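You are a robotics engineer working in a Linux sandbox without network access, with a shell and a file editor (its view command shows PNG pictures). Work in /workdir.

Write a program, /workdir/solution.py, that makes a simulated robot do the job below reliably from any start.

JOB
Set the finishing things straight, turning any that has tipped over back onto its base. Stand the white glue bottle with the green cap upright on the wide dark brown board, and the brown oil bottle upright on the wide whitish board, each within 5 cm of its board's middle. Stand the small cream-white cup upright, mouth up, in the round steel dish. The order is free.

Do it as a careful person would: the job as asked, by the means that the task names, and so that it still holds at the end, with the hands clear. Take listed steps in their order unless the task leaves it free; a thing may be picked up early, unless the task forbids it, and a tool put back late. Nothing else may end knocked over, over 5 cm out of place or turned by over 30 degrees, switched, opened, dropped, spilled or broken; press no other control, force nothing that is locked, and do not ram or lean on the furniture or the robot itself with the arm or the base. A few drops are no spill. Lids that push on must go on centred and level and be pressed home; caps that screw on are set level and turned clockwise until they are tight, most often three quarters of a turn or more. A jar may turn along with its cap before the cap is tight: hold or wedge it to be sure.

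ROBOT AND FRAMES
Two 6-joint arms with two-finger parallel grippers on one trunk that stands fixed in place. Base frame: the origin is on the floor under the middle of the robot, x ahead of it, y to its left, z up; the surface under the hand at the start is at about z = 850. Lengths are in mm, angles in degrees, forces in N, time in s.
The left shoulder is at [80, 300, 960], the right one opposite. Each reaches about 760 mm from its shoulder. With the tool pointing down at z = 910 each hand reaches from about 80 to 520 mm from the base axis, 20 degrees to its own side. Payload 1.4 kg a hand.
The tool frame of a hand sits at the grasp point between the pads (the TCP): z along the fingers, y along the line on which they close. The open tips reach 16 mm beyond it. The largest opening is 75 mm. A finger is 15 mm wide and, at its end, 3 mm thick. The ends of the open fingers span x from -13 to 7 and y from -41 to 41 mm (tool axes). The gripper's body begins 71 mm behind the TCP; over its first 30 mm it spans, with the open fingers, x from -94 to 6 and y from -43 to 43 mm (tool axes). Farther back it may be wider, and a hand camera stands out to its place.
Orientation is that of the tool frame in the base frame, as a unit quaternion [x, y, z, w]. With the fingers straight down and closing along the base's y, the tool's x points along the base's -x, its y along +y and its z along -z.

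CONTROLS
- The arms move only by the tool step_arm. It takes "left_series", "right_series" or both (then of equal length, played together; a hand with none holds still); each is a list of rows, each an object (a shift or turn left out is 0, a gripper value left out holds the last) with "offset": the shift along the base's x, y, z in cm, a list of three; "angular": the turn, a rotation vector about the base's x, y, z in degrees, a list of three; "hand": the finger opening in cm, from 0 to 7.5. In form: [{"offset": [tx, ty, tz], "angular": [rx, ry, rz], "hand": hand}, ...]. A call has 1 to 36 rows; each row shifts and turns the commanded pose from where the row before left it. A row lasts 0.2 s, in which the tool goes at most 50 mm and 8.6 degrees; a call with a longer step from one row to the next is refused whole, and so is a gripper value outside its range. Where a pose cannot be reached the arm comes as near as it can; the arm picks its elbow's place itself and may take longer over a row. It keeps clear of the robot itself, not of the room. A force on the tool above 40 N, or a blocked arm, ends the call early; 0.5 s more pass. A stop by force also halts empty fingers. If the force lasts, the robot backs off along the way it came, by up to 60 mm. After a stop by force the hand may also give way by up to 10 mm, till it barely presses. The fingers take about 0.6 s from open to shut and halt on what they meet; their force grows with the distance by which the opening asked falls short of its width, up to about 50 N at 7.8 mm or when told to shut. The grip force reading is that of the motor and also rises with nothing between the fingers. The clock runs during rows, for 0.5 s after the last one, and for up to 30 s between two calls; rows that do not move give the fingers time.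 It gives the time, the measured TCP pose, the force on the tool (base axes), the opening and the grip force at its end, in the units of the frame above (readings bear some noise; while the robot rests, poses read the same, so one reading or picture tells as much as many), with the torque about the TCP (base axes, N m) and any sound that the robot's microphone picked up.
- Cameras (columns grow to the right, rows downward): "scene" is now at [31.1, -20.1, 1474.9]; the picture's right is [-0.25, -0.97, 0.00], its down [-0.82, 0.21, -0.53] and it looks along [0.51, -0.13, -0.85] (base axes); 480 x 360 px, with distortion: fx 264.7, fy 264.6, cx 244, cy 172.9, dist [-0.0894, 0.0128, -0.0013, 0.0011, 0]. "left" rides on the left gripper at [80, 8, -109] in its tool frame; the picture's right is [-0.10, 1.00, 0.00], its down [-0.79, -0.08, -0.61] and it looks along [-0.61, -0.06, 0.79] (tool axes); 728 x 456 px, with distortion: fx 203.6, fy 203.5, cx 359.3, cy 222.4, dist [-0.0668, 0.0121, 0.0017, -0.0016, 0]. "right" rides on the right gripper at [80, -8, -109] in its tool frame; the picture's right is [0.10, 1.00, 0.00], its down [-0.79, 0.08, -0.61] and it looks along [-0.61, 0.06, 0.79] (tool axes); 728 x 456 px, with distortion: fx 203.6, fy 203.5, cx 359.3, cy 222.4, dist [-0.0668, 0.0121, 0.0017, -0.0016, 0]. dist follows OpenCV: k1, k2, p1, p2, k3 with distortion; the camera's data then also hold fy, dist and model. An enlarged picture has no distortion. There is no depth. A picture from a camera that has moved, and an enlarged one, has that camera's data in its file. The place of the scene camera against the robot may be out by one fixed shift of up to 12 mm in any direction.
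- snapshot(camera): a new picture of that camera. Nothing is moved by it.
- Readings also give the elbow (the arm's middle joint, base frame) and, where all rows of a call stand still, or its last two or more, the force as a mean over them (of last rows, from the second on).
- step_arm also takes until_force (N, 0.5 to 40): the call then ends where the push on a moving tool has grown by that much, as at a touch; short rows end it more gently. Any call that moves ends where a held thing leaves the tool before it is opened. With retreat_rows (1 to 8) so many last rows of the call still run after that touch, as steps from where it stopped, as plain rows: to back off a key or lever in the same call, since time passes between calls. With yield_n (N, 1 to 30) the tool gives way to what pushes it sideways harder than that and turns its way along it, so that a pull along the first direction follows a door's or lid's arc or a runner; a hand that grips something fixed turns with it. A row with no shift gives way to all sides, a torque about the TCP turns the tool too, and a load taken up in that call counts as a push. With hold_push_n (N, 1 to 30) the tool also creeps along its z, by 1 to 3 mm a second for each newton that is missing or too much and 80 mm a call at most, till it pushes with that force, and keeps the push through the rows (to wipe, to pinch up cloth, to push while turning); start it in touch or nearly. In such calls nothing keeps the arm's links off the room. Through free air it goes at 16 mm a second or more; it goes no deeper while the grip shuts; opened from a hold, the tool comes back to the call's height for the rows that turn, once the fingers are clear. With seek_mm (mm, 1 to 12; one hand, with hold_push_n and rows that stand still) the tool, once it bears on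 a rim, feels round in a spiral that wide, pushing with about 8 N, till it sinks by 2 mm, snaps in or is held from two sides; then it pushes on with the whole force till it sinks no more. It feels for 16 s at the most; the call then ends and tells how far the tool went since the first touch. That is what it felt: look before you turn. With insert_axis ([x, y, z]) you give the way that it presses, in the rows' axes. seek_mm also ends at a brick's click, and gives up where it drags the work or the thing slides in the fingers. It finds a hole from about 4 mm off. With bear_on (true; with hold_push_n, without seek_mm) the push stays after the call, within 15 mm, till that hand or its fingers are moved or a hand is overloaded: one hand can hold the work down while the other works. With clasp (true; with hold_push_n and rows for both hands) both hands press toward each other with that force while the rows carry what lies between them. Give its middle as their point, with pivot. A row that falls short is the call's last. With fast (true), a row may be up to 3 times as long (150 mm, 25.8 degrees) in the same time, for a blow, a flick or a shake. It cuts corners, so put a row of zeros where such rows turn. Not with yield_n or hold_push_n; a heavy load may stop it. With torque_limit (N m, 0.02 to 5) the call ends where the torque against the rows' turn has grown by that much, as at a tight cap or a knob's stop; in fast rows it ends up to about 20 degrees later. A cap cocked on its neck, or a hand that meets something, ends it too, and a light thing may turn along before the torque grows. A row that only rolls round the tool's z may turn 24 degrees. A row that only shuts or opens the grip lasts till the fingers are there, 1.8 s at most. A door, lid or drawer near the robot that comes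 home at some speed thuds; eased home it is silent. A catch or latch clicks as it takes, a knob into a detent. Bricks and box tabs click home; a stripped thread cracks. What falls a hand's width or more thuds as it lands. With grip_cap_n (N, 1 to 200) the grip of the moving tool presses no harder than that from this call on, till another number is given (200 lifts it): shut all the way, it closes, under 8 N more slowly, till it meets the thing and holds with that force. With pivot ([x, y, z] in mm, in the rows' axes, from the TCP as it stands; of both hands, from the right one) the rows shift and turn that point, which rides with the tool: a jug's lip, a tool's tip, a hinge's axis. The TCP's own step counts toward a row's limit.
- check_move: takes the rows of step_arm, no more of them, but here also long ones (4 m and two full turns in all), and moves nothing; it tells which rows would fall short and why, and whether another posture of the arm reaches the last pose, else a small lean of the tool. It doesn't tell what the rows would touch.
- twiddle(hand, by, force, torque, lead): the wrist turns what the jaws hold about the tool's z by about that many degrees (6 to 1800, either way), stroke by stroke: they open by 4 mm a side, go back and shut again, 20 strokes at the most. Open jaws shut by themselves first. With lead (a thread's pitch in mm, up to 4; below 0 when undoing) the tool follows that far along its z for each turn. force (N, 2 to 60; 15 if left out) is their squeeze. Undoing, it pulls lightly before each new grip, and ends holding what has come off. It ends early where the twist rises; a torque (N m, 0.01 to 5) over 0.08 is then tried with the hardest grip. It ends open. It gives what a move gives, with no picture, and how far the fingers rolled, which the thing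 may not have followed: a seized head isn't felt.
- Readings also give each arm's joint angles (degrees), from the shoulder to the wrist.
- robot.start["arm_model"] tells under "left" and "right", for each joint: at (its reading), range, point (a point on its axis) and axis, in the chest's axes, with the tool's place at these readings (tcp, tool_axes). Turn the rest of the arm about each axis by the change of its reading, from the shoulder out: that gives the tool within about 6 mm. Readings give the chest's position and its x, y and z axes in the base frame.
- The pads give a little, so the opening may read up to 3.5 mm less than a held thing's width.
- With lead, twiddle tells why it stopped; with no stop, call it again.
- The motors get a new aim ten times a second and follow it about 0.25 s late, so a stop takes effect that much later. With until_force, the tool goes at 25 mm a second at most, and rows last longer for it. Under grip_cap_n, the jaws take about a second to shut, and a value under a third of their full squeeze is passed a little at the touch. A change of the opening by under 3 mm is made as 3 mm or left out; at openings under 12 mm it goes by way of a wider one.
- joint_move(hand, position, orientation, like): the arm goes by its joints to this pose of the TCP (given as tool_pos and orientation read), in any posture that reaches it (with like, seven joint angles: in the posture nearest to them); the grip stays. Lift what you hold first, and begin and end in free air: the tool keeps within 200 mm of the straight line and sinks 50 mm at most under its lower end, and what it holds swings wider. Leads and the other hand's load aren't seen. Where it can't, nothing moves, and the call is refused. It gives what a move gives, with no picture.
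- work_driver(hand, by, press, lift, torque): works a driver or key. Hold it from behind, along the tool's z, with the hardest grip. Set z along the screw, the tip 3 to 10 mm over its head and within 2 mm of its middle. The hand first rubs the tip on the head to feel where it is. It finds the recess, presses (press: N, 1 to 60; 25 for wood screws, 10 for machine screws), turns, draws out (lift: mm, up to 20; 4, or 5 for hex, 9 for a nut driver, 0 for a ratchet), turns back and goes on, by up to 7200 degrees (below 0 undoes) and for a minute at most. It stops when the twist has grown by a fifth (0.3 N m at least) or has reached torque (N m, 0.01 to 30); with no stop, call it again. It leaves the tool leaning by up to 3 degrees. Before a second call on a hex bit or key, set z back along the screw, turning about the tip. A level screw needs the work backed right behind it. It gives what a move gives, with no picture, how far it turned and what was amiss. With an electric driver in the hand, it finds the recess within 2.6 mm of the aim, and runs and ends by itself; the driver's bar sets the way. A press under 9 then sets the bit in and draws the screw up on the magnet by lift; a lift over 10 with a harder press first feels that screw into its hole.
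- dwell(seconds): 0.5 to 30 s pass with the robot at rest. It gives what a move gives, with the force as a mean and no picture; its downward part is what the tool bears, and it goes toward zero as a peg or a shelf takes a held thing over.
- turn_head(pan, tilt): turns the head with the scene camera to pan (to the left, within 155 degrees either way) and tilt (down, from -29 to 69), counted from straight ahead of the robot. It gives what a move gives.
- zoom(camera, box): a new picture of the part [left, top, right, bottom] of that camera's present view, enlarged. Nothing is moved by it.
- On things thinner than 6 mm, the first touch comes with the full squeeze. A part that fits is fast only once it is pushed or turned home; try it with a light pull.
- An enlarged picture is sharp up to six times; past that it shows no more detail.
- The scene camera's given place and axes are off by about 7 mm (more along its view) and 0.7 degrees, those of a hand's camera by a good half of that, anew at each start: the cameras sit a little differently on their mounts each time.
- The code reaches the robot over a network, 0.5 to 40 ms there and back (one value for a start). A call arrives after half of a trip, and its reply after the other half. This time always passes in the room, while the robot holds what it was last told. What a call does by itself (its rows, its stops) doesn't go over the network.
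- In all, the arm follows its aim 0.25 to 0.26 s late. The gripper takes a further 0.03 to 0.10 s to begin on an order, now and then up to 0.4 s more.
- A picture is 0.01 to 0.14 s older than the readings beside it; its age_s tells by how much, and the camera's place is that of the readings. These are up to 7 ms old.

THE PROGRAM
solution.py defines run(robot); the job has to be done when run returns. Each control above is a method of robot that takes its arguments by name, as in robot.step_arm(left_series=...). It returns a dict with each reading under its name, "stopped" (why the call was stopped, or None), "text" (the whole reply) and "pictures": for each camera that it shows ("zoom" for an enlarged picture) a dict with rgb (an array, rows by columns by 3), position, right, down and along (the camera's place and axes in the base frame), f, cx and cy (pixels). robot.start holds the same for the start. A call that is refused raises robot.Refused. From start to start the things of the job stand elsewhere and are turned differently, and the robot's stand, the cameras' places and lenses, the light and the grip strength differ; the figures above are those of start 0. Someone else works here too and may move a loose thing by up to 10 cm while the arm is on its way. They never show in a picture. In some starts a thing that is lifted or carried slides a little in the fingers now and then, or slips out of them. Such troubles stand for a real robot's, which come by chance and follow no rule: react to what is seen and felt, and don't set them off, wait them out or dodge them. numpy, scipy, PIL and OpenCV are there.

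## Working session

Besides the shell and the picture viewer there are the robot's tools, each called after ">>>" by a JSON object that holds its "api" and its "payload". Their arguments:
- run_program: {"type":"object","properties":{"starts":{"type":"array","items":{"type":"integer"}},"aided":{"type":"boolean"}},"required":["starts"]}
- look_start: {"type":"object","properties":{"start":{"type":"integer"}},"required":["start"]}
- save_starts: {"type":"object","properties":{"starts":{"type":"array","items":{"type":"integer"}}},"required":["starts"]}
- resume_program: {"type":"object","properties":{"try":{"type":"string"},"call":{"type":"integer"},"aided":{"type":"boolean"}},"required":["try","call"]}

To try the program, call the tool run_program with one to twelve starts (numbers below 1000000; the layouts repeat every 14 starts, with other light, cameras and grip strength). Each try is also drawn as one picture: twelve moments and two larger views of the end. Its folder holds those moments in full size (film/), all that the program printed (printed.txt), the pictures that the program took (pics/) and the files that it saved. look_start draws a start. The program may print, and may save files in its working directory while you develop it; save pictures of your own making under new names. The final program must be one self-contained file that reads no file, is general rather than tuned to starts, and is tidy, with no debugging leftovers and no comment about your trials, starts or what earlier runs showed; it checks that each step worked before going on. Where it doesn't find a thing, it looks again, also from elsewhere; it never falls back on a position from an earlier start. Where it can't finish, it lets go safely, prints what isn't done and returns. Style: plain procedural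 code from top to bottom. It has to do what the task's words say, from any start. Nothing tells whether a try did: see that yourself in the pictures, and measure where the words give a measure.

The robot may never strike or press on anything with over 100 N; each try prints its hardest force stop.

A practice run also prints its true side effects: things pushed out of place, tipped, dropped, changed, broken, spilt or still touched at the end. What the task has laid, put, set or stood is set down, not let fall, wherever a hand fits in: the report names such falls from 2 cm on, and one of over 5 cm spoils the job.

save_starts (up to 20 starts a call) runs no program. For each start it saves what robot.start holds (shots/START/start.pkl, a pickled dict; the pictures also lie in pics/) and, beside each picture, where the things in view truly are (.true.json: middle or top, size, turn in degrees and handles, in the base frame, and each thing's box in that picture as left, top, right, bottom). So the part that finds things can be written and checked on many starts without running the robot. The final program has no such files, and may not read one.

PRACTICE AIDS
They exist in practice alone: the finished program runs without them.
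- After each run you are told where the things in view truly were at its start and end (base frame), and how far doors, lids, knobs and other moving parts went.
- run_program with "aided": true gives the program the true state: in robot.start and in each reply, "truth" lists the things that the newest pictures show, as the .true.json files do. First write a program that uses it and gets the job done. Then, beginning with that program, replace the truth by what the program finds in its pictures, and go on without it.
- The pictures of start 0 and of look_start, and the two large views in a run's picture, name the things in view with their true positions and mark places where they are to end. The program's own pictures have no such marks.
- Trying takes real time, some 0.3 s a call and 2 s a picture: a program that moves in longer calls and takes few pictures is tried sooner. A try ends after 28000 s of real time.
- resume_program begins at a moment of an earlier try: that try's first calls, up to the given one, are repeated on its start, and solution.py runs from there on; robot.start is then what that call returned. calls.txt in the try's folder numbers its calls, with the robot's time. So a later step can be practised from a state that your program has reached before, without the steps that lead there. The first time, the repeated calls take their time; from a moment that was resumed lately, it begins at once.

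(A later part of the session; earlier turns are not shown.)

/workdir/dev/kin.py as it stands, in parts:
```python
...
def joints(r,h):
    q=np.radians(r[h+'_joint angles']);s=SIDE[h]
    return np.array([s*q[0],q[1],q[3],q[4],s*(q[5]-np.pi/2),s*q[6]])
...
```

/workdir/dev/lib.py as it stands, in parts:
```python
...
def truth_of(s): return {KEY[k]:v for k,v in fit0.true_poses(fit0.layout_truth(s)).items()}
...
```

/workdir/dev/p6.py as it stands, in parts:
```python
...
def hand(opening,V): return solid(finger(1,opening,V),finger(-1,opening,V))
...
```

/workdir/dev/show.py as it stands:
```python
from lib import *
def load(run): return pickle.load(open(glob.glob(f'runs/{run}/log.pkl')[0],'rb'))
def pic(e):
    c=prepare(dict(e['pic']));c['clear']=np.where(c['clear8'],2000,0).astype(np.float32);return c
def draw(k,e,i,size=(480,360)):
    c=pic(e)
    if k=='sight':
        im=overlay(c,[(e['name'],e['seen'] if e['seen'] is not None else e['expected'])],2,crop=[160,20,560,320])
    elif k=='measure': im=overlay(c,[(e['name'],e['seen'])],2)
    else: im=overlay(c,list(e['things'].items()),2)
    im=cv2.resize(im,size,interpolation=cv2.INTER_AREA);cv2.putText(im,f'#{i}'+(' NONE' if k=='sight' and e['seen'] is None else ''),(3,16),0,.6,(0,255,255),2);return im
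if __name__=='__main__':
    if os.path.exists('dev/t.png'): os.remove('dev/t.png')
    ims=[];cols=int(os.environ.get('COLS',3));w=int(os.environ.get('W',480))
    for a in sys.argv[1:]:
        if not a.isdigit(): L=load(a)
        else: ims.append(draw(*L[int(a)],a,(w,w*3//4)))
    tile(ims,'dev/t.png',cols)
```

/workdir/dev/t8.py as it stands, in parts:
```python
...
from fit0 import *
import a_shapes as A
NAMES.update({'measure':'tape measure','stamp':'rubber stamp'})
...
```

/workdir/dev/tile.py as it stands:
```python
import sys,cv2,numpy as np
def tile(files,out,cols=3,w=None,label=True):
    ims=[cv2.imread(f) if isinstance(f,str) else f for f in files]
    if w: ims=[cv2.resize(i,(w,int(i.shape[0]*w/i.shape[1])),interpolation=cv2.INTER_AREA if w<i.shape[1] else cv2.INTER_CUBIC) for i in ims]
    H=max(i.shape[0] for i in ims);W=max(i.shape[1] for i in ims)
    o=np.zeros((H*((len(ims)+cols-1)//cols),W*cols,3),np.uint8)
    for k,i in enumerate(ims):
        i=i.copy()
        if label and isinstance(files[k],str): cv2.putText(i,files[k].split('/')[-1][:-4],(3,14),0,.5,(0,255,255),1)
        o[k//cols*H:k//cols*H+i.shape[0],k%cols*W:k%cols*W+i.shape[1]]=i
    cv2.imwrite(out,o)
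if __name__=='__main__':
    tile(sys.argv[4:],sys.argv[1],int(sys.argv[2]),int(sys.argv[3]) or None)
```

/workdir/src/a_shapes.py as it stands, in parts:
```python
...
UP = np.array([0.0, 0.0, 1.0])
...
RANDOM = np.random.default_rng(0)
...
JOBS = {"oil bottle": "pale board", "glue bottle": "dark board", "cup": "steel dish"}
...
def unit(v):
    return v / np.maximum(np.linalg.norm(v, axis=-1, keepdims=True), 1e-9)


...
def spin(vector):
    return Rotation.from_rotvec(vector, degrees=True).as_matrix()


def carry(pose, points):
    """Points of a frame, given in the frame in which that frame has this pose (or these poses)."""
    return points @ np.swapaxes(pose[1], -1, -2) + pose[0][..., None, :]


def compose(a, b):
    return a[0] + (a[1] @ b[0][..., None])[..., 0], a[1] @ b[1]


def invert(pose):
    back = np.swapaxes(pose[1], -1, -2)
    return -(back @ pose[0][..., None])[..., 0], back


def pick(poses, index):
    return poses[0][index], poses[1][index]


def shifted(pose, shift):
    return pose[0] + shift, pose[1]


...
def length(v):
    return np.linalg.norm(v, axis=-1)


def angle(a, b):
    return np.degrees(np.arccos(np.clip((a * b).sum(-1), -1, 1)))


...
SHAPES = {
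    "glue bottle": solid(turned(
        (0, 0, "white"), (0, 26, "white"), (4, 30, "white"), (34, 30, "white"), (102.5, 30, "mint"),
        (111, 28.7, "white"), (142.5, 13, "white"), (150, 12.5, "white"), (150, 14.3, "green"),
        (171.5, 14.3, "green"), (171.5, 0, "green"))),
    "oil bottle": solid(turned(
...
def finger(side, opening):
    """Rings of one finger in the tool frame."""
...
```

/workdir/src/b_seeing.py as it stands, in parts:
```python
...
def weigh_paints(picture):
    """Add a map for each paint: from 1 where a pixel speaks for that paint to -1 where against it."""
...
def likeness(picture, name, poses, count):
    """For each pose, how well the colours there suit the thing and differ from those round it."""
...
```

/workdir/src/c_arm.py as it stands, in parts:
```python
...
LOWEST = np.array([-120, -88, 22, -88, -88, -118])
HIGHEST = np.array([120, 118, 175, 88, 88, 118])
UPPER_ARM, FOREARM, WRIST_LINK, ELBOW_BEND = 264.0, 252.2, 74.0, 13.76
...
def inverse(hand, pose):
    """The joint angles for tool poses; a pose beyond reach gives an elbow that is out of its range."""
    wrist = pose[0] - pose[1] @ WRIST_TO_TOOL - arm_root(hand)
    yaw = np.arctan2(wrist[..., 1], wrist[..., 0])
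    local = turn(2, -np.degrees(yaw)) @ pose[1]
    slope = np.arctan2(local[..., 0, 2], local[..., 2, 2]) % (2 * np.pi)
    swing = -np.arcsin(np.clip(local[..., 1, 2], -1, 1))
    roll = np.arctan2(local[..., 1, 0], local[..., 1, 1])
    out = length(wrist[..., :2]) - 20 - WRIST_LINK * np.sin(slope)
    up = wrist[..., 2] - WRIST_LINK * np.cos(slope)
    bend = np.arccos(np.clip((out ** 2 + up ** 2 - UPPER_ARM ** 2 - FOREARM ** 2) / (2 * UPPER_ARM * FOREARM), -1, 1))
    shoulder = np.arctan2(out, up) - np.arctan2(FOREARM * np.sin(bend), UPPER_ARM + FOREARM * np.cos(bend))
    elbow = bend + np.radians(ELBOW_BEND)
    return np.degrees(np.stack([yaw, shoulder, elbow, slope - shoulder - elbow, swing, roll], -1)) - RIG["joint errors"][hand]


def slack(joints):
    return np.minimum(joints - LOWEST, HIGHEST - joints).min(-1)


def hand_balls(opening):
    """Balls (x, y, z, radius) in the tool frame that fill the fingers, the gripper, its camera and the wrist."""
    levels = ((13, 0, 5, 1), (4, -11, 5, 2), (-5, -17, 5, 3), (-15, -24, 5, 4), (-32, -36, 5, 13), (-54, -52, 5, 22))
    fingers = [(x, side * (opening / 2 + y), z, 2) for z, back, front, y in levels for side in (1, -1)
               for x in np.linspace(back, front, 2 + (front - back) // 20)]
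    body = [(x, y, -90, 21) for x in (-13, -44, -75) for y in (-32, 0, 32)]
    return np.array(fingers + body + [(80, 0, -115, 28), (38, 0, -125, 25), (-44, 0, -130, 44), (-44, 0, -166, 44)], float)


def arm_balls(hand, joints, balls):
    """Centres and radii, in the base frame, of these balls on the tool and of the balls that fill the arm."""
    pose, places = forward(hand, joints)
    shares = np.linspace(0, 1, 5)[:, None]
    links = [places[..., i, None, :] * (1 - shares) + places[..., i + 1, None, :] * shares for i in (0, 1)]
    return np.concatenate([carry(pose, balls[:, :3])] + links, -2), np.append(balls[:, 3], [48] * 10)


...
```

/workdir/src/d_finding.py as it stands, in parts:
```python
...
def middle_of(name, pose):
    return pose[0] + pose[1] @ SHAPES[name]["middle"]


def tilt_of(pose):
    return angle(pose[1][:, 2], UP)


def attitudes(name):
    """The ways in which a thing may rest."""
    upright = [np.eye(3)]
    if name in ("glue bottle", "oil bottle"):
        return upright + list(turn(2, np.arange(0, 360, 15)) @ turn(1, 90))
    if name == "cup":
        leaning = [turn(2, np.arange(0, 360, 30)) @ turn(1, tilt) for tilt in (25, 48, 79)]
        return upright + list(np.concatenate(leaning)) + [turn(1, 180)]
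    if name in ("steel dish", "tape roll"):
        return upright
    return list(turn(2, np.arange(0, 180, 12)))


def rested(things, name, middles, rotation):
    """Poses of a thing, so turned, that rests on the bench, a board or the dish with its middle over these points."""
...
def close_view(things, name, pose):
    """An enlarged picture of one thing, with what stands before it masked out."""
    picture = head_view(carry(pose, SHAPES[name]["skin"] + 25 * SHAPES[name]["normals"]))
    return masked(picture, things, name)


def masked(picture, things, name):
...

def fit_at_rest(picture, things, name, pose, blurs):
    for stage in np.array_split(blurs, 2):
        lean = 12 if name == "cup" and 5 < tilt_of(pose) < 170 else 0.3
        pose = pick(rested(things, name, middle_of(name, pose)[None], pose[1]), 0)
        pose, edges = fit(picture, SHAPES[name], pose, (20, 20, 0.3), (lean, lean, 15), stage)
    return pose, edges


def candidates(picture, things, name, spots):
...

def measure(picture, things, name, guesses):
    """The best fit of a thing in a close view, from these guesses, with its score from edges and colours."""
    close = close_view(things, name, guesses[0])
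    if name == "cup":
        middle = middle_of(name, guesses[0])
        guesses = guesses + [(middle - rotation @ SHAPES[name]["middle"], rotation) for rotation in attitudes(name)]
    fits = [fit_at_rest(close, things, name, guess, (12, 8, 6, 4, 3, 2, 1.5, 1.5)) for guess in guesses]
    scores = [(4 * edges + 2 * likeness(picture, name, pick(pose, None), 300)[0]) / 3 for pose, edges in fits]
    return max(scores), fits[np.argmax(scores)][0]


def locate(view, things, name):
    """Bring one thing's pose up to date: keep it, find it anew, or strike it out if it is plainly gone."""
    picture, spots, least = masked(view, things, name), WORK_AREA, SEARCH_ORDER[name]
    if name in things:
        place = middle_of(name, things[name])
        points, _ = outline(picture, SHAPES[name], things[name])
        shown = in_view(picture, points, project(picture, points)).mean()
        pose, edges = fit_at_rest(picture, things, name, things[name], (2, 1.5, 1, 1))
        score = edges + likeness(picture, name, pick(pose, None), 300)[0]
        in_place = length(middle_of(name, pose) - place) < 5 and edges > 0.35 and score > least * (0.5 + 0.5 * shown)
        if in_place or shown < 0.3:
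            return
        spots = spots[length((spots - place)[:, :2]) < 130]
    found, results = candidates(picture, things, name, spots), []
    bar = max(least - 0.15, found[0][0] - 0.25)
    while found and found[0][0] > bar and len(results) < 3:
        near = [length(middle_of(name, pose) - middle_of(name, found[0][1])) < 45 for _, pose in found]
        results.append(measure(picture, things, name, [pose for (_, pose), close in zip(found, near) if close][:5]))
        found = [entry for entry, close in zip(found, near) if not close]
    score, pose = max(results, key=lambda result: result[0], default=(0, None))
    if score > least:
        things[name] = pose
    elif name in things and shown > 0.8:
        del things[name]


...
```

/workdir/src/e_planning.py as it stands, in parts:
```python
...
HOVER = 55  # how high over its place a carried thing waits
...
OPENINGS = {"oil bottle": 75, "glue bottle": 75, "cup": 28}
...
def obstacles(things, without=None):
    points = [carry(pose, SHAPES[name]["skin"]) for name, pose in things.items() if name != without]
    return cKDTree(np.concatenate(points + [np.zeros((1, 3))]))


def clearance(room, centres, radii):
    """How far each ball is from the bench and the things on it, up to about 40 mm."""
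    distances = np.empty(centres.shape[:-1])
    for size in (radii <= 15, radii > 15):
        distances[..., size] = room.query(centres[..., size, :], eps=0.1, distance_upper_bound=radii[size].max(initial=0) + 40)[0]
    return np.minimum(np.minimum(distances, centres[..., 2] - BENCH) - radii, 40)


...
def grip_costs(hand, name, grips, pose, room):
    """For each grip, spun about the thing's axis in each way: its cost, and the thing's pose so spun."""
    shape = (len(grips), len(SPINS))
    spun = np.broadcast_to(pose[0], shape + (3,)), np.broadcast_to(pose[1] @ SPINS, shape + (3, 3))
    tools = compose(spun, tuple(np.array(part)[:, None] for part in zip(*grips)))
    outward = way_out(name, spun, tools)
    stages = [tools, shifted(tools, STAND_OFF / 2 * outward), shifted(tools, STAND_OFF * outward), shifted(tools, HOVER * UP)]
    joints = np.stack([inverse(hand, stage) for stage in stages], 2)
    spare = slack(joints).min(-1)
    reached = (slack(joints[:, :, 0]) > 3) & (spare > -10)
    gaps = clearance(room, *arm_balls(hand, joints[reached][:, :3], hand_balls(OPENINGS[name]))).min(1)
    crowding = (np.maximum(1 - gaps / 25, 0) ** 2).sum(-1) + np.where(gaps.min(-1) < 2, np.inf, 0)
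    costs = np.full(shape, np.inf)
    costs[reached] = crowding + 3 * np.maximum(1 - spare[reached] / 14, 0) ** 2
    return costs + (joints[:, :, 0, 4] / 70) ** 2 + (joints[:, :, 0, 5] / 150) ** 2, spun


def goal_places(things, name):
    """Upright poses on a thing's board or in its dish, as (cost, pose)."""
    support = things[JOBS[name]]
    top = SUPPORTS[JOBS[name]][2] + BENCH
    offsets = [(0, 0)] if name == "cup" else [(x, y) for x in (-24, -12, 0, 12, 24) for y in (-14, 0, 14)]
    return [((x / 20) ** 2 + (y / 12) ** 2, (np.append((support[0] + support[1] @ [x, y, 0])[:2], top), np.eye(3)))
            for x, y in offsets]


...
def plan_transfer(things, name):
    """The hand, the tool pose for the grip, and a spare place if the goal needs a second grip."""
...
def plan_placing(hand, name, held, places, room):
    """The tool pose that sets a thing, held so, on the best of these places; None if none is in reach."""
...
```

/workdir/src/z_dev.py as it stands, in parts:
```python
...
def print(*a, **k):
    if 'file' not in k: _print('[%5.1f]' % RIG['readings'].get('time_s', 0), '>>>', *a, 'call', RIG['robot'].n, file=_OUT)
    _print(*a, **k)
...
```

View /workdir/dev/t.png

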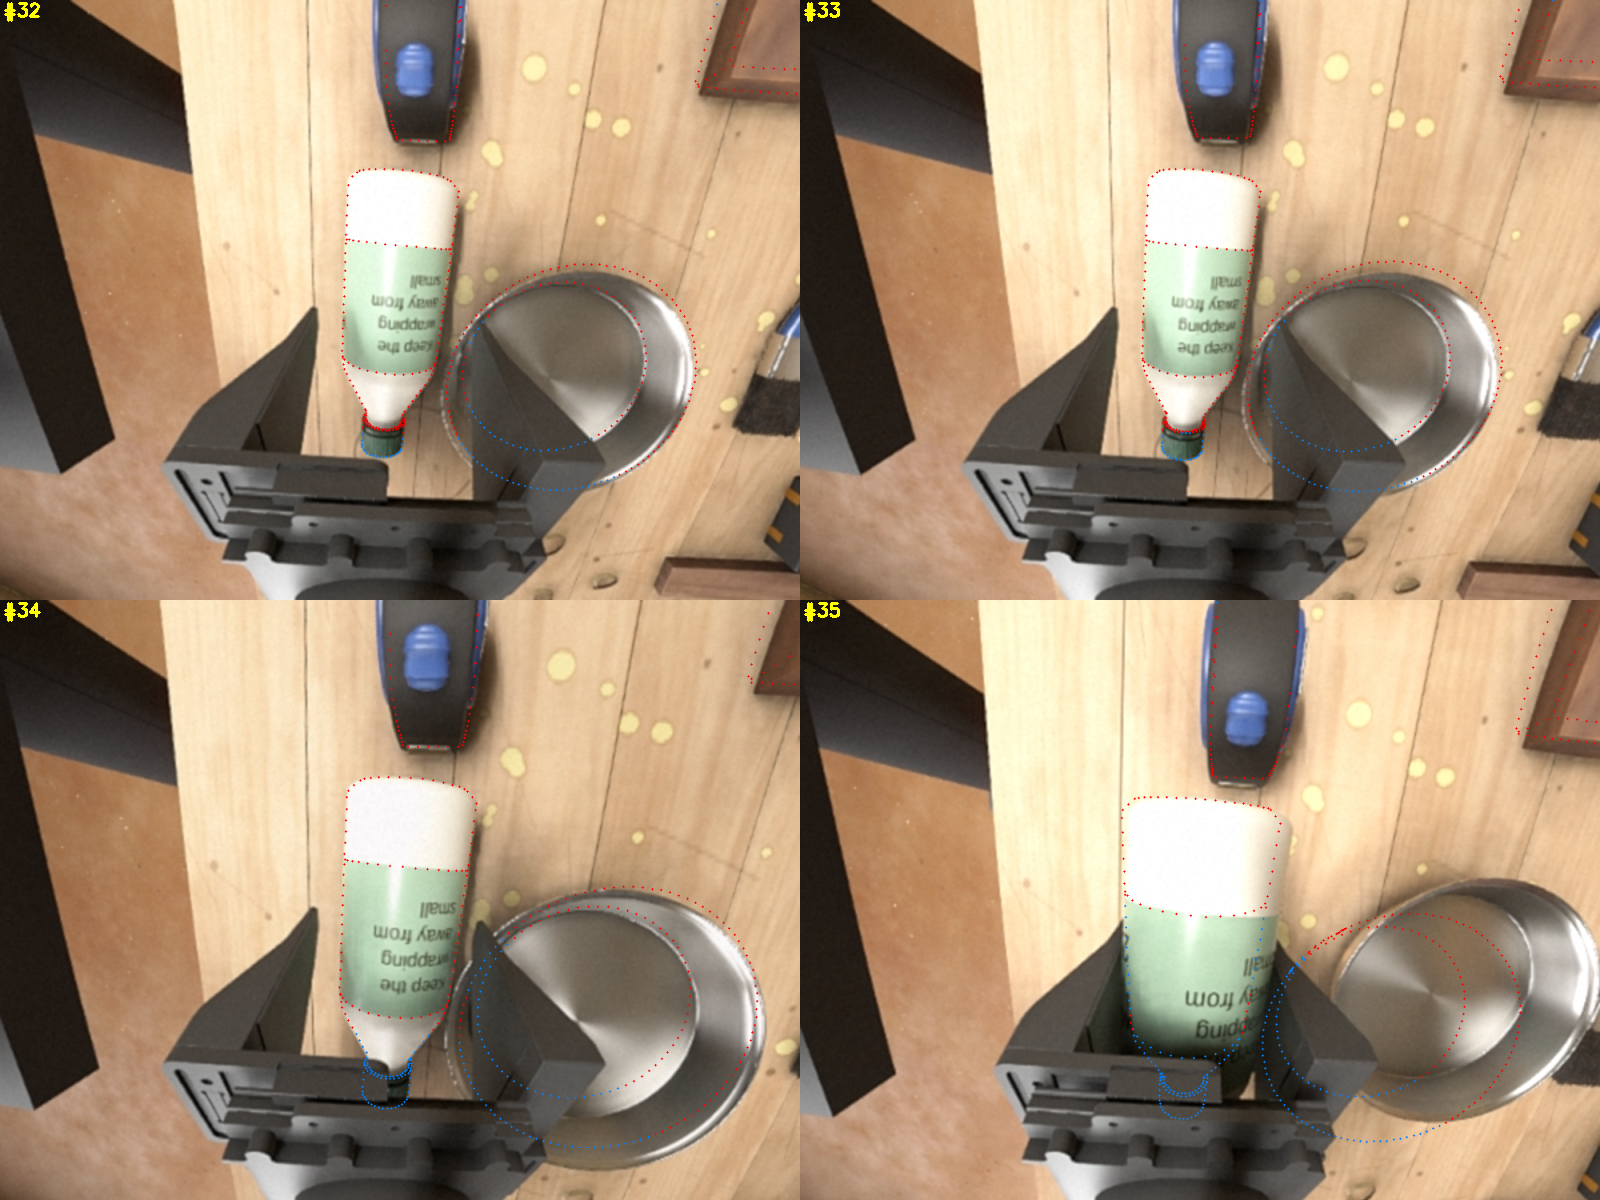

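```bash
cd /workdir; export OMP_NUM_THREADS=1 OPENBLAS_NUM_THREADS=1; grep -h "fingers 0 " runs/008*/dev.txt | awk '{print $(NF-7), $(NF-6), $(NF-5)}' | head -0; grep -h "fingers 0 " runs/008*/dev.txt | sed 's/.*fingers 0 //; s/ moved.*//' | sort -n | tr '\n' ';'; echo; grep -h "sight" runs/008*/dev.txt | grep " g [1-9][0-9]" | sed 's/.*sight #[0-9]* //; s/ d \[/ d [/; s/world.*open/open/' | sort | awk '{print}' | cut -c1-100 | awk 'NR%2==0'
python - <<'E'
def sub(f,a,b):
    s=open(f).read(); assert s.count(a)==1,(f,a,s.count(a)); open(f,'w').write(s.replace(a,b))
A,B,C,D,E_,F,Z=[f'src/{n}.py' for n in('a_shapes','b_seeing','c_arm','d_finding','e_planning','f_job','z_dev')]
sub(C,'''    """The joint angles for tool poses; a pose beyond reach gives an elbow that is out of its range."""''','''    """The joint angles for tool poses; for a pose beyond reach, those that come nearest to it."""''')
sub(C,'''    bend = np.arccos(np.clip((out ** 2 + up ** 2 - UPPER_ARM ** 2 - FOREARM ** 2) / (2 * UPPER_ARM * FOREARM), -1, 1))
''','''    cosine = (out ** 2 + up ** 2 - UPPER_ARM ** 2 - FOREARM ** 2) / (2 * UPPER_ARM * FOREARM)
    bend = np.arccos(np.clip(cosine, -1, np.cos(np.radians(LOWEST[2] - ELBOW_BEND))))
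''')
sub(C,'''    return np.minimum(joints - LOWEST, HIGHEST - joints).min(-1)
''','''    """How far the joints are from their limits; a nearly straight elbow counts as beyond them."""
    return np.minimum(joints - LOWEST - [0, 0, 10, 0, 0, 0], HIGHEST - joints).min(-1)
''')
s=open(C).read();i=s.index('def hand_balls');j=s.index('def arm_balls')
s=s[:i]+'''def hand_balls(opening):
    """Balls (x, y, z, radius) in the tool frame that line the fingers and fill the gripper, its camera and the wrist."""
    rings = np.array([ring for ring, _ in finger(1, opening)])
    levels = (13, 8, 3, -3, -9, -15, -21, -28, -36, -45, -54)
    front, back = (np.transpose([np.interp(levels, rings[:, 0, 2], line) for line in rings[:, corner].T]) for corner in (0, 1))
    fingers = [(x, side * y, z, 3) for x, y, z in np.vstack([front, back, (front + back)[6::2] / 2]) for side in (1, -1)]
    body = [(x, y, -90, 21) for x in (-13, -44, -75) for y in (-32, 0, 32)]
    return np.array(fingers + body + [(80, 0, -115, 28), (38, 0, -125, 25), (-44, 0, -130, 44), (-44, 0, -166, 44)])


'''+s[j:]
open(C,'w').write(s)
sub(E_,'''    points = [carry(pose, SHAPES[name]["skin"]) for name, pose in things.items() if name != without]
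''','''    points = [carry(pose, np.vstack([SHAPES[name]["skin"], SHAPES[name]["edges"][0]]))
              for name, pose in things.items() if name != without]
''')
sub(E_,'''    reached = (slack(joints[:, :, 0]) > 3) & (spare > -10)
    gaps = clearance(room, *arm_balls(hand, joints[reached][:, :3], hand_balls(OPENINGS[name]))).min(1)
    crowding = (np.maximum(1 - gaps / 25, 0) ** 2).sum(-1) + np.where(gaps.min(-1) < 2, np.inf, 0)
    costs = np.full(shape, np.inf)
    costs[reached] = crowding + 3 * np.maximum(1 - spare[reached] / 14, 0) ** 2
''','''    reached = spare > 0
    gaps = clearance(room, *arm_balls(hand, joints[reached][:, :3], hand_balls(OPENINGS[name]))).min(1)
    tightest = gaps.min(-1)
    crowding = 0.6 * (np.maximum(1 - gaps / 25, 0) ** 2).sum(-1) + 16 * np.maximum(1 - tightest / 8, 0) ** 2
    costs = np.full(shape, np.inf)
    costs[reached] = np.where(tightest > 1, crowding + 4 * np.maximum(1 - spare[reached] / 14, 0) ** 2, np.inf)
''')
sub(E_,'''    offsets = [(0, 0)] if name == "cup" else [(x, y) for x in (-24, -12, 0, 12, 24) for y in (-14, 0, 14)]
''','''    offsets = [(x, y) for x in (-30, -15, 0, 15, 30) for y in (-20, -10, 0, 10, 20)
               if np.hypot(x, y) < (1 if name == "cup" else 34)]
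''')
sub(E_,'((x / 20) ** 2 + (y / 12) ** 2, ','((x / 22) ** 2 + (y / 14) ** 2, ')
E
cat dev/p8.py
```

```text
4.8 g 50.2;5.1 g 57.9;5.2 g 53.1;5.3 g 59.8;5.5 g 60.2;5.6 g 50.5;6.0 g 36.7;6.7 g 50.1;57.2 g 57.4;57.4 g 49.4;57.4 g 53.3;57.4 g 59.3;57.5 g 59.3;57.5 g 60.0;57.6 g 51.9;57.7 g 50.6;57.8 g 52.6;58.1 g 50.0;58.1 g 57.6;58.3 g 50.4;58.4 g 49.9;58.5 g 49.1;61.2 g 49.7;61.2 g 59.5;61.3 g 54.0;61.4 g 52.8;61.4 g 52.8;61.4 g 58.1;61.4 g 60.2;61.6 g 50.6;61.6 g 53.5;61.8 g 49.3;62.1 g 53.6;
cup sc 0.56 d [ 7.9 -0.6  0.3] rot [-1.6 18.   4.1] open 4.8 g 50
cup sc 0.60 d [-4.8 -0.9  1.7] rot [-2.7  1.2  1. ] open 5.4 g 60
cup sc 0.63 d [-3.7 -1.4 -0.7] rot [-2.5 -0.6  1.3] open 5.1 g 58
cup sc 0.63 d [0.3 0.  0. ] rot [ 0.2  0.2 -0.1] open 6.0 g 50
cup sc 0.72 d [0.2 0.5 0.2] rot [-0.2 -0.   0.1] open 5.1 g 58
cup sc 0.74 d [ 0.5 -0.1 -0.1] rot [-0.2  0.4  0.1] open 5.6 g 51
cup sc 0.74 d [0.2 0.1 0.3] rot [0.1 0.4 0. ] open 6.0 g 37
cup sc 0.78 d [-0.  -0.2 -0.1] rot [-0.  -0.1 -0. ] open 4.8 g 50
cup sc 0.86 d [ 0.2  0.2 -0.3] rot [-0.3 -0.   0.1] open 5.3 g 60
glue bottle sc 0.32 d [-0.8 -0.8  6.6] rot [ 0.5 10.4 -1.4] open 57.6 g 52
glue bottle sc 0.45 d [ 0.7  0.3 -1. ] rot [-0.1  0.4  0.3] open 57.4 g 60
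glue bottle sc 0.47 d [-0.7  0.6 -0.8] rot [-0.   0.5  0. ] open 57.5 g 60
glue bottle sc 0.55 d [-0.2 -0.7 -0.5] rot [ 0.   0.5 -0. ] open 58.4 g 50
glue bottle sc 0.56 d [-0.1 -0.1  0.2] rot [-0. -0.  0.] open 56.6 g 46
glue bottle sc 0.59 d [ 0.  -0.5 -0. ] rot [-0.   0.1  0. ] open 57.7 g 51
glue bottle sc 0.60 d [-0.5  0.3  0.1] rot [-0.   0.6  0.2] open 58.1 g 50
glue bottle sc 0.63 d [-0.4 -0.4 -0.6] rot [ 0.   0.3 -0.1] open 57.8 g 53
glue bottle sc 0.64 d [ 0.  -0.1 -0.2] rot [-0.1 -0.1  0.2] open 58.4 g 50
glue bottle sc 0.67 d [-0.3  0.2  1. ] rot [ 0.  -5.   0.6] open 57.9 g 57
glue bottle sc 0.68 d [-1.4 -0.4 16.1] rot [-0. -0.  0.] open 58.3 g 49
glue bottle sc 0.73 d [ 0.9  1.  -2.1] rot [ 0.   0.1 -0.2] open 57.2 g 58
oil bottle sc 0.48 d [ 0.9 -0.5 -0.1] rot [-0.1  1.3  0.4] open 61.4 g 60
oil bottle sc 0.53 d [-0.4 -0.1 -0.1] rot [-0.   0.4  0.1] open 61.4 g 53
oil bottle sc 0.54 d [ 0.1 -0.1  0. ] rot [ 0.   0.5 -0.1] open 61.4 g 53
oil bottle sc 0.55 d [ 0.2  0.1 -0.2] rot [ 0.1  0.5 -0.4] open 61.3 g 54
oil bottle sc 0.56 d [ 0.8 -0.7 -1.1] rot [ 0.   0.1 -0.1] open 61.2 g 59
oil bottle sc 0.58 d [-0.  -0.2  0. ] rot [-0.   0.1  0.1] open 61.6 g 51
oil bottle sc 0.58 d [-0.5  0.3 -0.3] rot [-0.1 -0.9  0.5] open 61.2 g 50
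oil bottle sc 0.63 d [-0.2  0.   0.2] rot [-0.  -0.4  0. ] open 61.4 g 58
steel dish sc 0.56 d [ 3.  -3.4 -3.4] rot [ 0.4  0.6 -0. ] open 4.9 g 60
steel dish sc 0.61 d [-1.5 -7.6 -8.7] rot [ 1.   1.  -0.5] open 6.0 g 50
steel dish sc 0.64 d [ 0.6 -5.4 -4.5] rot [-0.1  0.9  0.2] open 5.6 g 51
steel dish sc 0.64 d [-2.  -9.2 -8.7] rot [ 0.6  0.9 -0.3] open 6.0 g 50
steel dish sc 0.69 d [ 4.3 -3.6 -7. ] rot [ 0.7  0.5 -0.3] open 5.3 g 60
from lib import *
for s in [0,1,2,3,4,5,6,7,8,9,10,12][int(sys.argv[1])::2]:
    things=truth_of(s)
    for n in things:
        if n not in JOBS: things[n]=(np.append(things[n][0][:2],850.),things[n][1])
    for name in JOBS:
        t=time.time()
        try: hand,grip,pose,spare=plan_transfer(things,name)
        except RuntimeError as e: print(s,name,e);continue
        room=obstacles(things,name);tool=compose(pose,grip);held=invert(grip)
        pl=plan_placing(hand,name,held,[spare] if spare else goal_places(things,name),room)
        t2=compose(pl,grip)
        c1=grip_costs(hand,name,[grip],pose,room)[0].min();c2=grip_costs(hand,name,[grip],pl,room)[0].min()
        print(s,name[:4],hand[0],grip[0],'lean %.0f'%(angle(grip[1][:,2],UP)-90),'q',inverse(hand,tool).round(0),'->',inverse(hand,t2).round(0),'spare' if spare else '',(pl[0]-things[JOBS[name]][0]).round(0),'c %.1f %.1f'%(c1,c2),'%.1fs'%(time.time()-t))
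        things[name]=pl
```

```bash
cd /workdir; export OMP_NUM_THREADS=1 OPENBLAS_NUM_THREADS=1; cat > dev/p8.py <<'E'
from lib import *
import lib
def gap(hand,name,tool,room): return room.query(carry(tool,hand_balls(OPENINGS[name])[:50,:3]))[0].min()
for s in [0,1,2,3,4,5,6,7,8,9,10,12][int(sys.argv[1])::2]:
    things=truth_of(s)
    for n in things:
        if n not in JOBS: things[n]=(np.append(things[n][0][:2],850.),things[n][1])
    for name in JOBS:
      for leg in range(3):
        t=time.time()
        try: hand,grip,pose,spare=plan_transfer(things,name)
        except RuntimeError as e: print(s,name,e);break
        room=obstacles(things,name);tool=compose(pose,grip);held=invert(grip)
        lib.tool_pose=lambda h:shifted(tool,HOVER*UP)
        t2=plan_placing(hand,name,held,[spare] if spare else goal_places(things,name),room);pl=compose(t2,held)
        c1=grip_costs(hand,name,[grip],pose,room)[0].min();c2=grip_costs(hand,name,[grip],pl,room)[0].min()
        print(s,name[:4],hand[0],grip[0],'lean %.0f'%(angle(grip[1][:,2],UP)-90),'roll' if grip[1][1,1]<0 else '','q',inverse(hand,tool).round(0),'->',inverse(hand,t2).round(0),'SPARE %s t%.0f'%(pl[0][:2].round(),tilt_of(pl)) if spare else (pl[0]-things[JOBS[name]][0])[:2].round(0),'c %.1f %.1f'%(c1,c2),'gap %.0f %.0f'%(gap(hand,name,tool,room),gap(hand,name,t2,room)),'%.0fs'%(time.time()-t))
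        things[name]=pl
        if not spare: break
E
(python dev/p8.py 0 > dev/o2 & python dev/p8.py 1 > dev/o3; wait); cat dev/o2 dev/o3 | sort -n -s -k1,1 | sed 's/\.\( \|\]\)/\1/g; s/  */ /g'
```

```text
0 oil l [ 5 0 100] lean 18 q [-24 14 127 -32 -1 -0] -> [ -8 20 113 -25 -0 -0] [0 0] c 0.0 0.0 gap 44 90 1s
0 glue r [ 5 0 86] lean 18 q [-14 4 131 41 -18 94] -> [18 52 62 -6 3 1] [0 0] c 2.3 0.1 gap 61 76 3s
0 cup r [ 0 -40.5 34 ] lean 71 q [ 38 9 127 -12 10 -9] -> [-18 32 83 48 -5 21] [0 0] c 0.0 1.9 gap 31 13 0s
1 oil l [ 5 0 100] lean 18 q [-16 19 119 -30 -1 -0] -> [ -1 18 116 -26 -1 -0] [0 0] c 0.0 0.0 gap 44 80 1s
1 glue r [ 5 0 86] lean 24 q [ -6 17 117 41 -24 94] -> [ 11 -22 157 -21 3 1] SPARE [ 388 -245] t0 c 2.3 0.0 gap 41 89 11s
1 glue l [ 5 0 96] lean 12 q [-59 41 91 -30 1 0] -> [-14 58 55 -10 23 5] [0 0] c 0.1 0.2 gap 75 79 3s
1 cup r [ 0 -40.5 34 ] lean 71 q [ 39 23 109 -7 11 -8] -> [-4 43 64 55 -5 21] [-0 0] c 0.0 1.9 gap 31 14 0s
2 oil l [ 5 0 100] lean 18 q [-16 19 119 -30 -1 -0] -> [ -7 40 81 -13 0 0] [0 0] c 0.0 0.0 gap 44 90 1s
2 glue r [ 5 0 96] lean -0 q [-1 36 82 60 -1 91] -> [ 22 65 53 -27 -8 0] [-32 -1] c 3.1 0.2 gap 22 76 1s
2 cup r [ 0 -40.5 34 ] lean 58 q [ 37 22 118 -25 1 -23] -> [ 0 45 63 40 6 32] [0 0] c 0.0 1.9 gap 25 14 0s
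3 oil l [ 5 0 100] lean 18 q [-16 19 119 -30 -1 -0] -> [ -2 40 81 -13 -2 -1] [0 0] c 0.0 0.0 gap 44 90 1s
3 glue r [ 5 0 86] lean 12 q [ -5 37 83 58 -13 88] -> [ 23 59 55 -12 -14 -3] [ 0 -0] c 3.4 0.3 gap 20 63 5s
3 cup r [ 0 -40.5 34 ] lean 58 q [ 37 22 118 -25 1 -23] -> [-2 45 64 40 5 29] [0 0] c 0.0 1.9 gap 25 14 0s
4 oil l [ 5 0 100] lean 18 q [-19 10 131 -33 -4 -1] -> [ 0 29 100 -20 0 0] [0 0] c 0.0 0.0 gap 44 90 1s
4 glue r [ 5 0 86] lean 12 q [ -5 27 99 52 -13 87] -> [ 23 48 75 -20 -22 -5] [ 0 -0] c 3.7 0.1 gap 14 63 9s
4 cup r [ 0 -40.5 34 ] lean 71 q [ 44 16 116 -5 13 -12] -> [-10 43 65 54 -3 29] [0 0] c 0.0 1.9 gap 28 13 0s
5 oil l [ 5 0 100] lean 18 q [-19 10 131 -33 -4 -1] -> [ 7 12 123 -27 -0 -0] [0 0] c 0.0 0.0 gap 44 90 1s
5 glue r [ 5 0 86] lean 18 q [ -1 5 130 41 -17 99] -> [ 23 49 68 -8 -21 -7] [0 0] c 2.2 0.1 gap 52 67 9s
5 cup r [ 0 -40.5 34 ] lean 71 q [ 44 16 116 -5 13 -12] -> [-3 34 79 50 -7 14] [0 0] c 0.0 1.9 gap 28 14 0s
6 oil l [ 5 0 100] lean 18 q [-18 31 101 -24 4 1] -> [ -4 38 85 -15 3 1] [0 0] c 0.0 0.0 gap 44 90 1s
6 glue r [ 5 0 96] lean -0 q [-7 50 57 70 -1 85] -> [ 17 67 49 -26 -21 0] [-10 -1] c 5.9 0.8 gap 29 63 1s
6 cup r [ 0 -40.5 34 ] lean 44 q [ 23 27 116 -32 -26 -39] -> [-3 50 62 23 6 22] [0 0] c 0.3 2.2 gap 25 13 0s
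7 oil l [ 5 0 100] lean 18 q [-16 19 119 -30 -1 -0] -> [ 2 39 83 -14 2 1] [0 0] c 0.0 0.0 gap 44 90 1s
7 glue r [ 5 0 56] lean -10 roll q [ 19 45 69 68 9 -69] -> [ 31 23 104 52 10 -99] SPARE [ 378 -129] t90 c 5.6 2.0 gap 10 30 9s
7 glue r [ 5 0 86] lean 6 q [ 8 36 82 65 -5 58] -> [ 24 61 58 -22 -6 -1] [0 0] c 2.3 0.2 gap 25 61 4s
7 cup r [ 0 -40.5 34 ] lean 71 q [ 39 23 109 -7 11 -8] -> [-3 44 63 56 7 58] [0 0] c 0.0 2.1 gap 31 14 0s
8 oil l [ 5 0 100] lean 18 q [-16 19 119 -30 -1 -0] -> [ -3 35 90 -17 -3 -1] [0 0] c 0.0 0.0 gap 44 90 1s
8 glue r [ 5 0 96] lean 12 q [ -6 37 82 59 -13 86] -> [ 23 58 54 -10 -14 -3] [ 0 -0] c 6.8 0.4 gap 8 73 5s
8 cup r [ 0 -40.5 34 ] lean 58 q [ 37 22 118 -25 1 -23] -> [-2 45 65 39 -3 17] [0 0] c 0.0 1.9 gap 25 14 0s
9 oil l [ 5 0 100] lean 18 q [-18 31 101 -24 4 1] -> [-3 52 60 -4 4 1] [0 0] c 0.0 0.0 gap 44 90 1s
9 glue r [ 5 0 86] lean 6 q [-8 51 58 70 -7 84] -> [ 13 63 52 -18 -32 -4] [-10 0] c 8.3 0.6 gap 9 57 2s
9 cup r [ 0 -40.5 34 ] lean 44 q [ 23 27 116 -32 -26 -39] -> [-8 45 70 19 3 18] [0 0] c 0.3 2.1 gap 25 13 0s
10 oil l [ 5 0 100] lean 18 q [-24 14 127 -32 -1 -0] -> [ -8 13 122 -27 -0 -0] [0 0] c 0.0 0.0 gap 44 82 1s
10 glue r [ 5 0 96] lean -0 q [-9 26 97 55 -1 83] -> [ 6 63 57 -30 -46 0] [ 1 -10] c 11.1 0.7 gap 6 89 7s
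10 cup r [ 0 -40.5 34 ] lean 71 q [ 38 9 127 -12 10 -9] -> [-13 42 67 53 -3 27] [0 0] c 0.0 1.9 gap 31 14 0s
12 oil l [ 5 0 100] lean 18 q [-24 14 127 -32 -1 -0] -> [ -8 25 106 -23 -0 -0] [0 0] c 0.0 0.0 gap 44 90 1s
12 glue r [ 5 0 72] lean 12 q [-11 28 97 55 -13 81] -> [ 20 46 82 -26 -17 -4] [ 0 -0] c 3.8 0.2 gap 9 52 8s
12 cup r [ 0 -40.5 34 ] lean 71 q [ 38 9 127 -12 10 -9] -> [-18 39 72 51 -3 29] [0 0] c 0.0 1.9 gap 31 13 0s
```

```bash
cd /workdir; export OMP_NUM_THREADS=1 OPENBLAS_NUM_THREADS=1; cat > dev/s5.py <<'E'
from show import *
def score(w,F): return [(4*ed+2*likeness(w,'cup',pick(p,None),300)[0])/3 for p,ed in F]
BL=(12,8,6,4,3,2,1.5,1.5)
for run in ['006_start0','006_start4']+['008_start%d'%s for s in range(28,36)]:
    L=load(run)
    for i,(k,e) in enumerate(L):
        if k=='measure' and e['name']=='cup' and length(middle_of('cup',e['guesses'][0])-e['truth'][0])<50:
            look=next(x for kk,x in L[i:] if kk=='look');w=pic(look);weigh_paints(w);w=masked(w,e['things'],'cup');T=e['things']
            close=masked(pic(e),T,'cup');out=[]
            F=[fit_at_rest(close,T,'cup',g,BL) for g in e['guesses']]
            S=score(w,F);best=F[np.argmax(S)][0]
            mouth=carry(best,46*UP[None])[0];ray=mouth-close['position']
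            for bl in (BL,(6,4,3,2,1.5,1.5)):
              G=[]
              for r in attitudes('cup'):
                p=pick(rested(T,'cup',middle_of('cup',best)[None],r),0);m=carry(p,46*UP[None])[0]
                G.append(shifted(p,mouth+ray*(m[2]-mouth[2])/ray[2]-m))
              F2=F+[fit_at_rest(close,T,'cup',g,bl) for g in G];S=score(w,F2);j=np.argmax(S)
              other=max([s for s,(p,_) in zip(S,F2) if angle(p[1][:,2],F2[j][0][1][:,2])>15])
              out.append('%.2f (%.2f) t%3.0f oth %.2f'%(S[j],F2[j][1],tilt_of(F2[j][0]),other))
            for rep in range(2):
              F2=list(F);S=score(w,F2)
              for a in range(60):
                b=F2[np.argmax(S)][0];m=carry(b,46*UP[None])[0];r=spin(RANDOM.normal(size=3)*(20 if a<40 else 6))@b[1]
                p=pick(rested(T,'cup',middle_of('cup',b)[None],r),0);m2=carry(p,46*UP[None])[0]
                F2.append(fit_at_rest(close,T,'cup',shifted(p,m+ray*(m2[2]-m[2])/ray[2]-m2),(6,4,3,2,1.5,1.5)));S+=score(w,F2[-1:])
              j=np.argmax(S);out.append('rnd %.2f (%.2f) t%3.0f'%(S[j],F2[j][1],tilt_of(F2[j][0])))
            print(run[4:],i,'was %.2f t%3.0f |'%(e['score'],tilt_of(e['seen'])),' | '.join(out))
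E
time python dev/s5.py
```

```text
start0 2 was 1.15 t102 | 1.01 (0.42) t 47 oth 0.98 | 1.04 (0.44) t 46 oth 0.98 | rnd 1.10 (0.47) t 48 | rnd 1.04 (0.47) t 48
start4 2 was 1.10 t 50 | 1.08 (0.54) t 17 oth 1.06 | 1.06 (0.50) t 50 oth 1.03 | rnd 1.26 (0.63) t 43 | rnd 1.30 (0.65) t 43
start4 70 was 1.23 t  0 | 1.28 (0.72) t  0 oth 0.99 | 1.28 (0.72) t  0 oth 0.99 | rnd 1.32 (0.75) t  1 | rnd 1.32 (0.75) t  1
start28 5 was 1.28 t 42 | 1.28 (0.61) t 42 oth 1.12 | 1.28 (0.61) t 42 oth 1.12 | rnd 1.30 (0.62) t 42 | rnd 1.29 (0.61) t 42
start29 5 was 1.22 t 47 | 1.22 (0.57) t 47 oth 1.08 | 1.21 (0.56) t 47 oth 1.09 | rnd 1.22 (0.58) t 46 | rnd 1.23 (0.58) t 47
start30 5 was 1.15 t 21 | 1.36 (0.66) t 44 oth 1.20 | 1.33 (0.63) t 44 oth 1.14 | rnd 1.37 (0.66) t 44 | rnd 1.36 (0.65) t 44
start30 46 was 1.16 t 22 | 1.32 (0.71) t 45 oth 1.16 | 1.32 (0.71) t 45 oth 1.16 | rnd 1.33 (0.72) t 45 | rnd 1.33 (0.71) t 44
start30 52 was 1.33 t 45 | 1.33 (0.71) t 45 oth 1.18 | 1.34 (0.71) t 45 oth 1.18 | rnd 1.35 (0.71) t 44 | rnd 1.34 (0.71) t 45
start30 68 was 1.33 t  2 | 1.33 (0.77) t  2 oth 1.05 | 1.33 (0.77) t  2 oth 1.05 | rnd 1.34 (0.77) t  2 | rnd 1.36 (0.78) t  2
start31 5 was 1.41 t 44 | 1.41 (0.71) t 44 oth 1.20 | 1.41 (0.71) t 44 oth 1.14 | rnd 1.44 (0.73) t 44 | rnd 1.44 (0.73) t 44
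start31 42 was 1.25 t  2 | 1.25 (0.71) t  2 oth 0.96 | 1.25 (0.71) t  2 oth 0.96 | rnd 1.32 (0.78) t  1 | rnd 1.35 (0.77) t  2
start32 5 was 1.23 t 18 | 1.23 (0.57) t 18 oth 1.23 | 1.23 (0.57) t 18 oth 1.23 | rnd 1.41 (0.69) t 43 | rnd 1.23 (0.57) t 18
start32 54 was 1.32 t  2 | 1.32 (0.71) t  2 oth 0.93 | 1.32 (0.71) t  2 oth 0.86 | rnd 1.33 (0.71) t  2 | rnd 1.32 (0.71) t  2
start33 5 was 1.17 t 18 | 1.15 (0.54) t 17 oth 1.07 | 1.15 (0.54) t 17 oth 1.15 | rnd 1.34 (0.66) t 42 | rnd 1.34 (0.65) t 43
start33 61 was 1.37 t  0 | 1.36 (0.76) t  0 oth 0.97 | 1.36 (0.76) t  0 oth 0.97 | rnd 1.31 (0.76) t  0 | rnd 1.30 (0.76) t  1
start34 5 was 1.20 t 44 | 1.21 (0.56) t 44 oth 1.14 | 1.22 (0.57) t 44 oth 1.14 | rnd 1.21 (0.56) t 44 | rnd 1.21 (0.56) t 44
start34 55 was 0.88 t  0 | 0.88 (0.55) t  0 oth 0.82 | 0.88 (0.55) t  0 oth 0.82 | rnd 1.01 (0.60) t  3 | rnd 0.97 (0.58) t  3
start34 58 was 0.92 t  0 | 0.82 (0.38) t 45 oth 0.79 | 0.82 (0.38) t 45 oth 0.77 | rnd 0.85 (0.40) t 44 | rnd 0.86 (0.40) t 59
start34 64 was 0.90 t  0 | 0.78 (0.37) t 46 oth 0.73 | 0.73 (0.33) t 31 oth 0.71 | rnd 0.80 (0.39) t 41 | rnd 0.77 (0.36) t 46
start35 5 was 1.13 t 47 | 1.19 (0.54) t 46 oth 1.05 | 1.06 (0.45) t 47 oth 1.05 | rnd 1.23 (0.56) t 46 | rnd 1.15 (0.52) t 42
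start35 62 was 1.20 t  1 | 1.20 (0.63) t  1 oth 0.83 | 1.20 (0.63) t  1 oth 0.88 | rnd 1.21 (0.63) t  1 | rnd 1.20 (0.63) t  1
real	0m32.681s
user	0m32.206s
sys	0m0.403s
```

```bash
cd /workdir; export OMP_NUM_THREADS=1 OPENBLAS_NUM_THREADS=1; python - <<'E'
def sub(f,a,b):
    s=open(f).read(); assert s.count(a)==1,(f,a,s.count(a)); open(f,'w').write(s.replace(a,b))
A,B,C,D,E_,F,Z=[f'src/{n}.py' for n in('a_shapes','b_seeing','c_arm','d_finding','e_planning','f_job','z_dev')]
sub(D,'''def fit_at_rest(picture, things, name, pose, blurs):
    for stage in np.array_split(blurs, 2):
        lean = 12 if name == "cup" and 5 < tilt_of(pose) < 170 else 0.3
        pose = pick(rested(things, name, middle_of(name, pose)[None], pose[1]), 0)
''','''def fit_at_rest(picture, things, name, pose, blurs):
    """Fit a thing to a picture, sliding it along the line of sight until it rests on what is under it."""
    for stage in np.array_split(blurs, 2):
        lean = 12 if name == "cup" and 5 < tilt_of(pose) < 170 else 0.3
        ray = middle_of(name, pose) - picture["position"]
        rise = rested(things, name, middle_of(name, pose)[None], pose[1])[0][0, 2] - pose[0][2]
        pose = shifted(pose, ray * rise / ray[2])
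''')
s=open(D).read();i=s.index('def measure(');j=s.index('def locate(')
s=s[:i]+'''def measure(picture, things, name, guesses):
    """The best fit of a thing in a close view, from these guesses, with its score from edges and colours.

    The cup's rim looks the same when it leans the other way about the line of sight, so that is tried too.
    """
    close = close_view(things, name, guesses[0])

    def attempt(guess, blurs=(12, 8, 6, 4, 3, 2, 1.5, 1.5)):
        pose, edges = fit_at_rest(close, things, name, guess, blurs)
        return (4 * edges + 2 * likeness(picture, name, pick(pose, None), 300)[0]) / 3, pose

    results = [attempt(guess) for guess in guesses]
    if name == "cup":
        middle, half = middle_of(name, guesses[0]), SHAPES[name]["middle"]
        results += [attempt((middle - rotation @ half, rotation)) for rotation in attitudes(name)]
        for hop in range(40):
            place, rotation = best_of(results)[1]
            mouth = place + rotation @ (2 * half)
            rotation = spin(5 * RANDOM.normal(size=3)) @ spin(hop % 2 * 180 * unit(mouth - close["position"])) @ rotation
            results.append(attempt((mouth - rotation @ (2 * half), rotation), (5, 4, 3, 2, 1.5, 1.5)))
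    return best_of(results)


'''+s[j:]
open(D,'w').write(s)
sub(D,'''def attitudes(name):''','''def best_of(results):
    """The best of these (score, pose) pairs."""
    return max(results, key=lambda result: result[0], default=(0, None))


def attitudes(name):''')
sub(D,'score, pose = max(results, key=lambda result: result[0], default=(0, None))','score, pose = best_of(results)')
sub(D,'''        spots = spots[length((spots - place)[:, :2]) < 130]
''','''        spots, least = spots[length((spots - place)[:, :2]) < 130], 0.85 * least
''')
E
cat > dev/s5.py <<'E'
from show import *
import lib
for run in ['006_start0','006_start1','006_start2','006_start4']+['008_start%d'%s for s in range(28,36)]:
    L=load(run)
    for i,(k,e) in enumerate(L):
        if k=='measure' and e['name']=='cup':
            look=next(x for kk,x in L[i:] if kk=='look');w=pic(look);weigh_paints(w);w=masked(w,e['things'],'cup');T=e['things']
            close=masked(pic(e),T,'cup');lib.close_view=lambda *a:close
            R=[lib.measure(w,T,'cup',e['guesses']) for _ in range(3)]
            print(run[4:],i,'T' if length(middle_of('cup',e['guesses'][0])-e['truth'][0])<50 else 'false','was %.2f t%3.0f |'%(e['score'],tilt_of(e['seen'])),' | '.join('%.2f t%3.0f'%(s,tilt_of(p)) for s,p in R))
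E
time python dev/s5.py
```

```text
start0 2 T was 1.15 t102 | 1.10 t 48 | 1.07 t 48 | 1.07 t 48
start1 2 T was 1.35 t 43 | 1.34 t 43 | 1.33 t 43 | 1.33 t 43
start1 44 false was 1.04 t 47 | 1.12 t 46 | 1.12 t 46 | 1.12 t 46
start1 45 T was 1.03 t  0 | 1.15 t  1 | 1.08 t  2 | 1.13 t  1
start1 46 false was 1.02 t 53 | 1.09 t 53 | 1.10 t 53 | 1.11 t 53
start2 2 T was 1.33 t 45 | 1.42 t 43 | 1.43 t 43 | 1.42 t 43
start2 51 T was 1.15 t  0 | 1.32 t  1 | 1.29 t  1 | 1.29 t  1
start2 52 false was 1.08 t 60 | 0.98 t 60 | 0.98 t 60 | 0.98 t 60
start2 53 false was 0.94 t 92 | 0.75 t 22 | 0.76 t 22 | 0.76 t 22
start4 2 T was 1.10 t 50 | 1.24 t 43 | 1.21 t 43 | 1.24 t 43
start4 3 false was 0.98 t 55 | 0.95 t 55 | 0.97 t 55 | 0.98 t 55
start4 70 T was 1.23 t  0 | 1.33 t  1 | 1.32 t  1 | 1.33 t  1
start4 71 false was 1.06 t 55 | 0.93 t 55 | 0.95 t 55 | 0.96 t 55
start28 5 T was 1.28 t 42 | 1.29 t 42 | 1.29 t 42 | 1.30 t 42
start29 5 T was 1.22 t 47 | 1.23 t 47 | 1.23 t 47 | 1.23 t 47
start30 5 T was 1.15 t 21 | 1.30 t 44 | 1.28 t 44 | 1.30 t 44
start30 46 T was 1.16 t 22 | 1.26 t 44 | 1.26 t 45 | 1.33 t 44
start30 52 T was 1.33 t 45 | 1.27 t 44 | 1.26 t 44 | 1.33 t 45
start30 68 T was 1.33 t  2 | 1.35 t  2 | 1.33 t  1 | 1.36 t  1
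start31 5 T was 1.41 t 44 | 1.44 t 44 | 1.45 t 44 | 1.45 t 44
start31 42 T was 1.25 t  2 | 1.33 t  2 | 1.38 t  2 | 1.33 t  1
start32 5 T was 1.23 t 18 | 1.42 t 43 | 1.39 t 43 | 1.40 t 43
start32 54 T was 1.32 t  2 | 1.30 t  2 | 1.30 t  2 | 1.32 t  2
start33 5 T was 1.17 t 18 | 1.24 t 43 | 1.35 t 43 | 1.37 t 43
start33 61 T was 1.37 t  0 | 1.31 t  1 | 1.33 t  0 | 1.32 t  1
start34 5 T was 1.20 t 44 | 1.21 t 44 | 1.20 t 44 | 1.21 t 44
start34 55 T was 0.88 t  0 | 0.95 t  4 | 0.94 t  4 | 0.89 t  4
start34 58 T was 0.92 t  0 | 0.83 t 44 | 0.82 t 45 | 0.82 t 42
start34 59 false was 0.66 t 40 | 0.67 t 41 | 0.66 t 40 | 0.66 t 40
start34 61 false was 0.63 t 43 | 0.65 t 39 | 0.64 t 39 | 0.65 t 43
start34 63 false was 0.63 t 53 | 0.65 t 39 | 0.64 t 42 | 0.63 t 40
start34 64 T was 0.90 t  0 | 0.81 t 57 | 0.82 t 52 | 0.85 t 57
start34 66 false was 0.67 t 43 | 0.67 t 42 | 0.67 t 42 | 0.67 t 45
start35 5 T was 1.13 t 47 | 1.09 t 25 | 1.07 t 25 | 1.10 t 25
start35 62 T was 1.20 t  1 | 1.19 t  1 | 1.18 t  1 | 1.19 t  1
real	1m8.139s
user	1m7.715s
sys	0m0.346s
```

```bash
cd /workdir; export OMP_NUM_THREADS=1; COLS=3 W=530 python dev/show.py 008_start34 55 58 008_start35 5
```

```text
(no output)
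```

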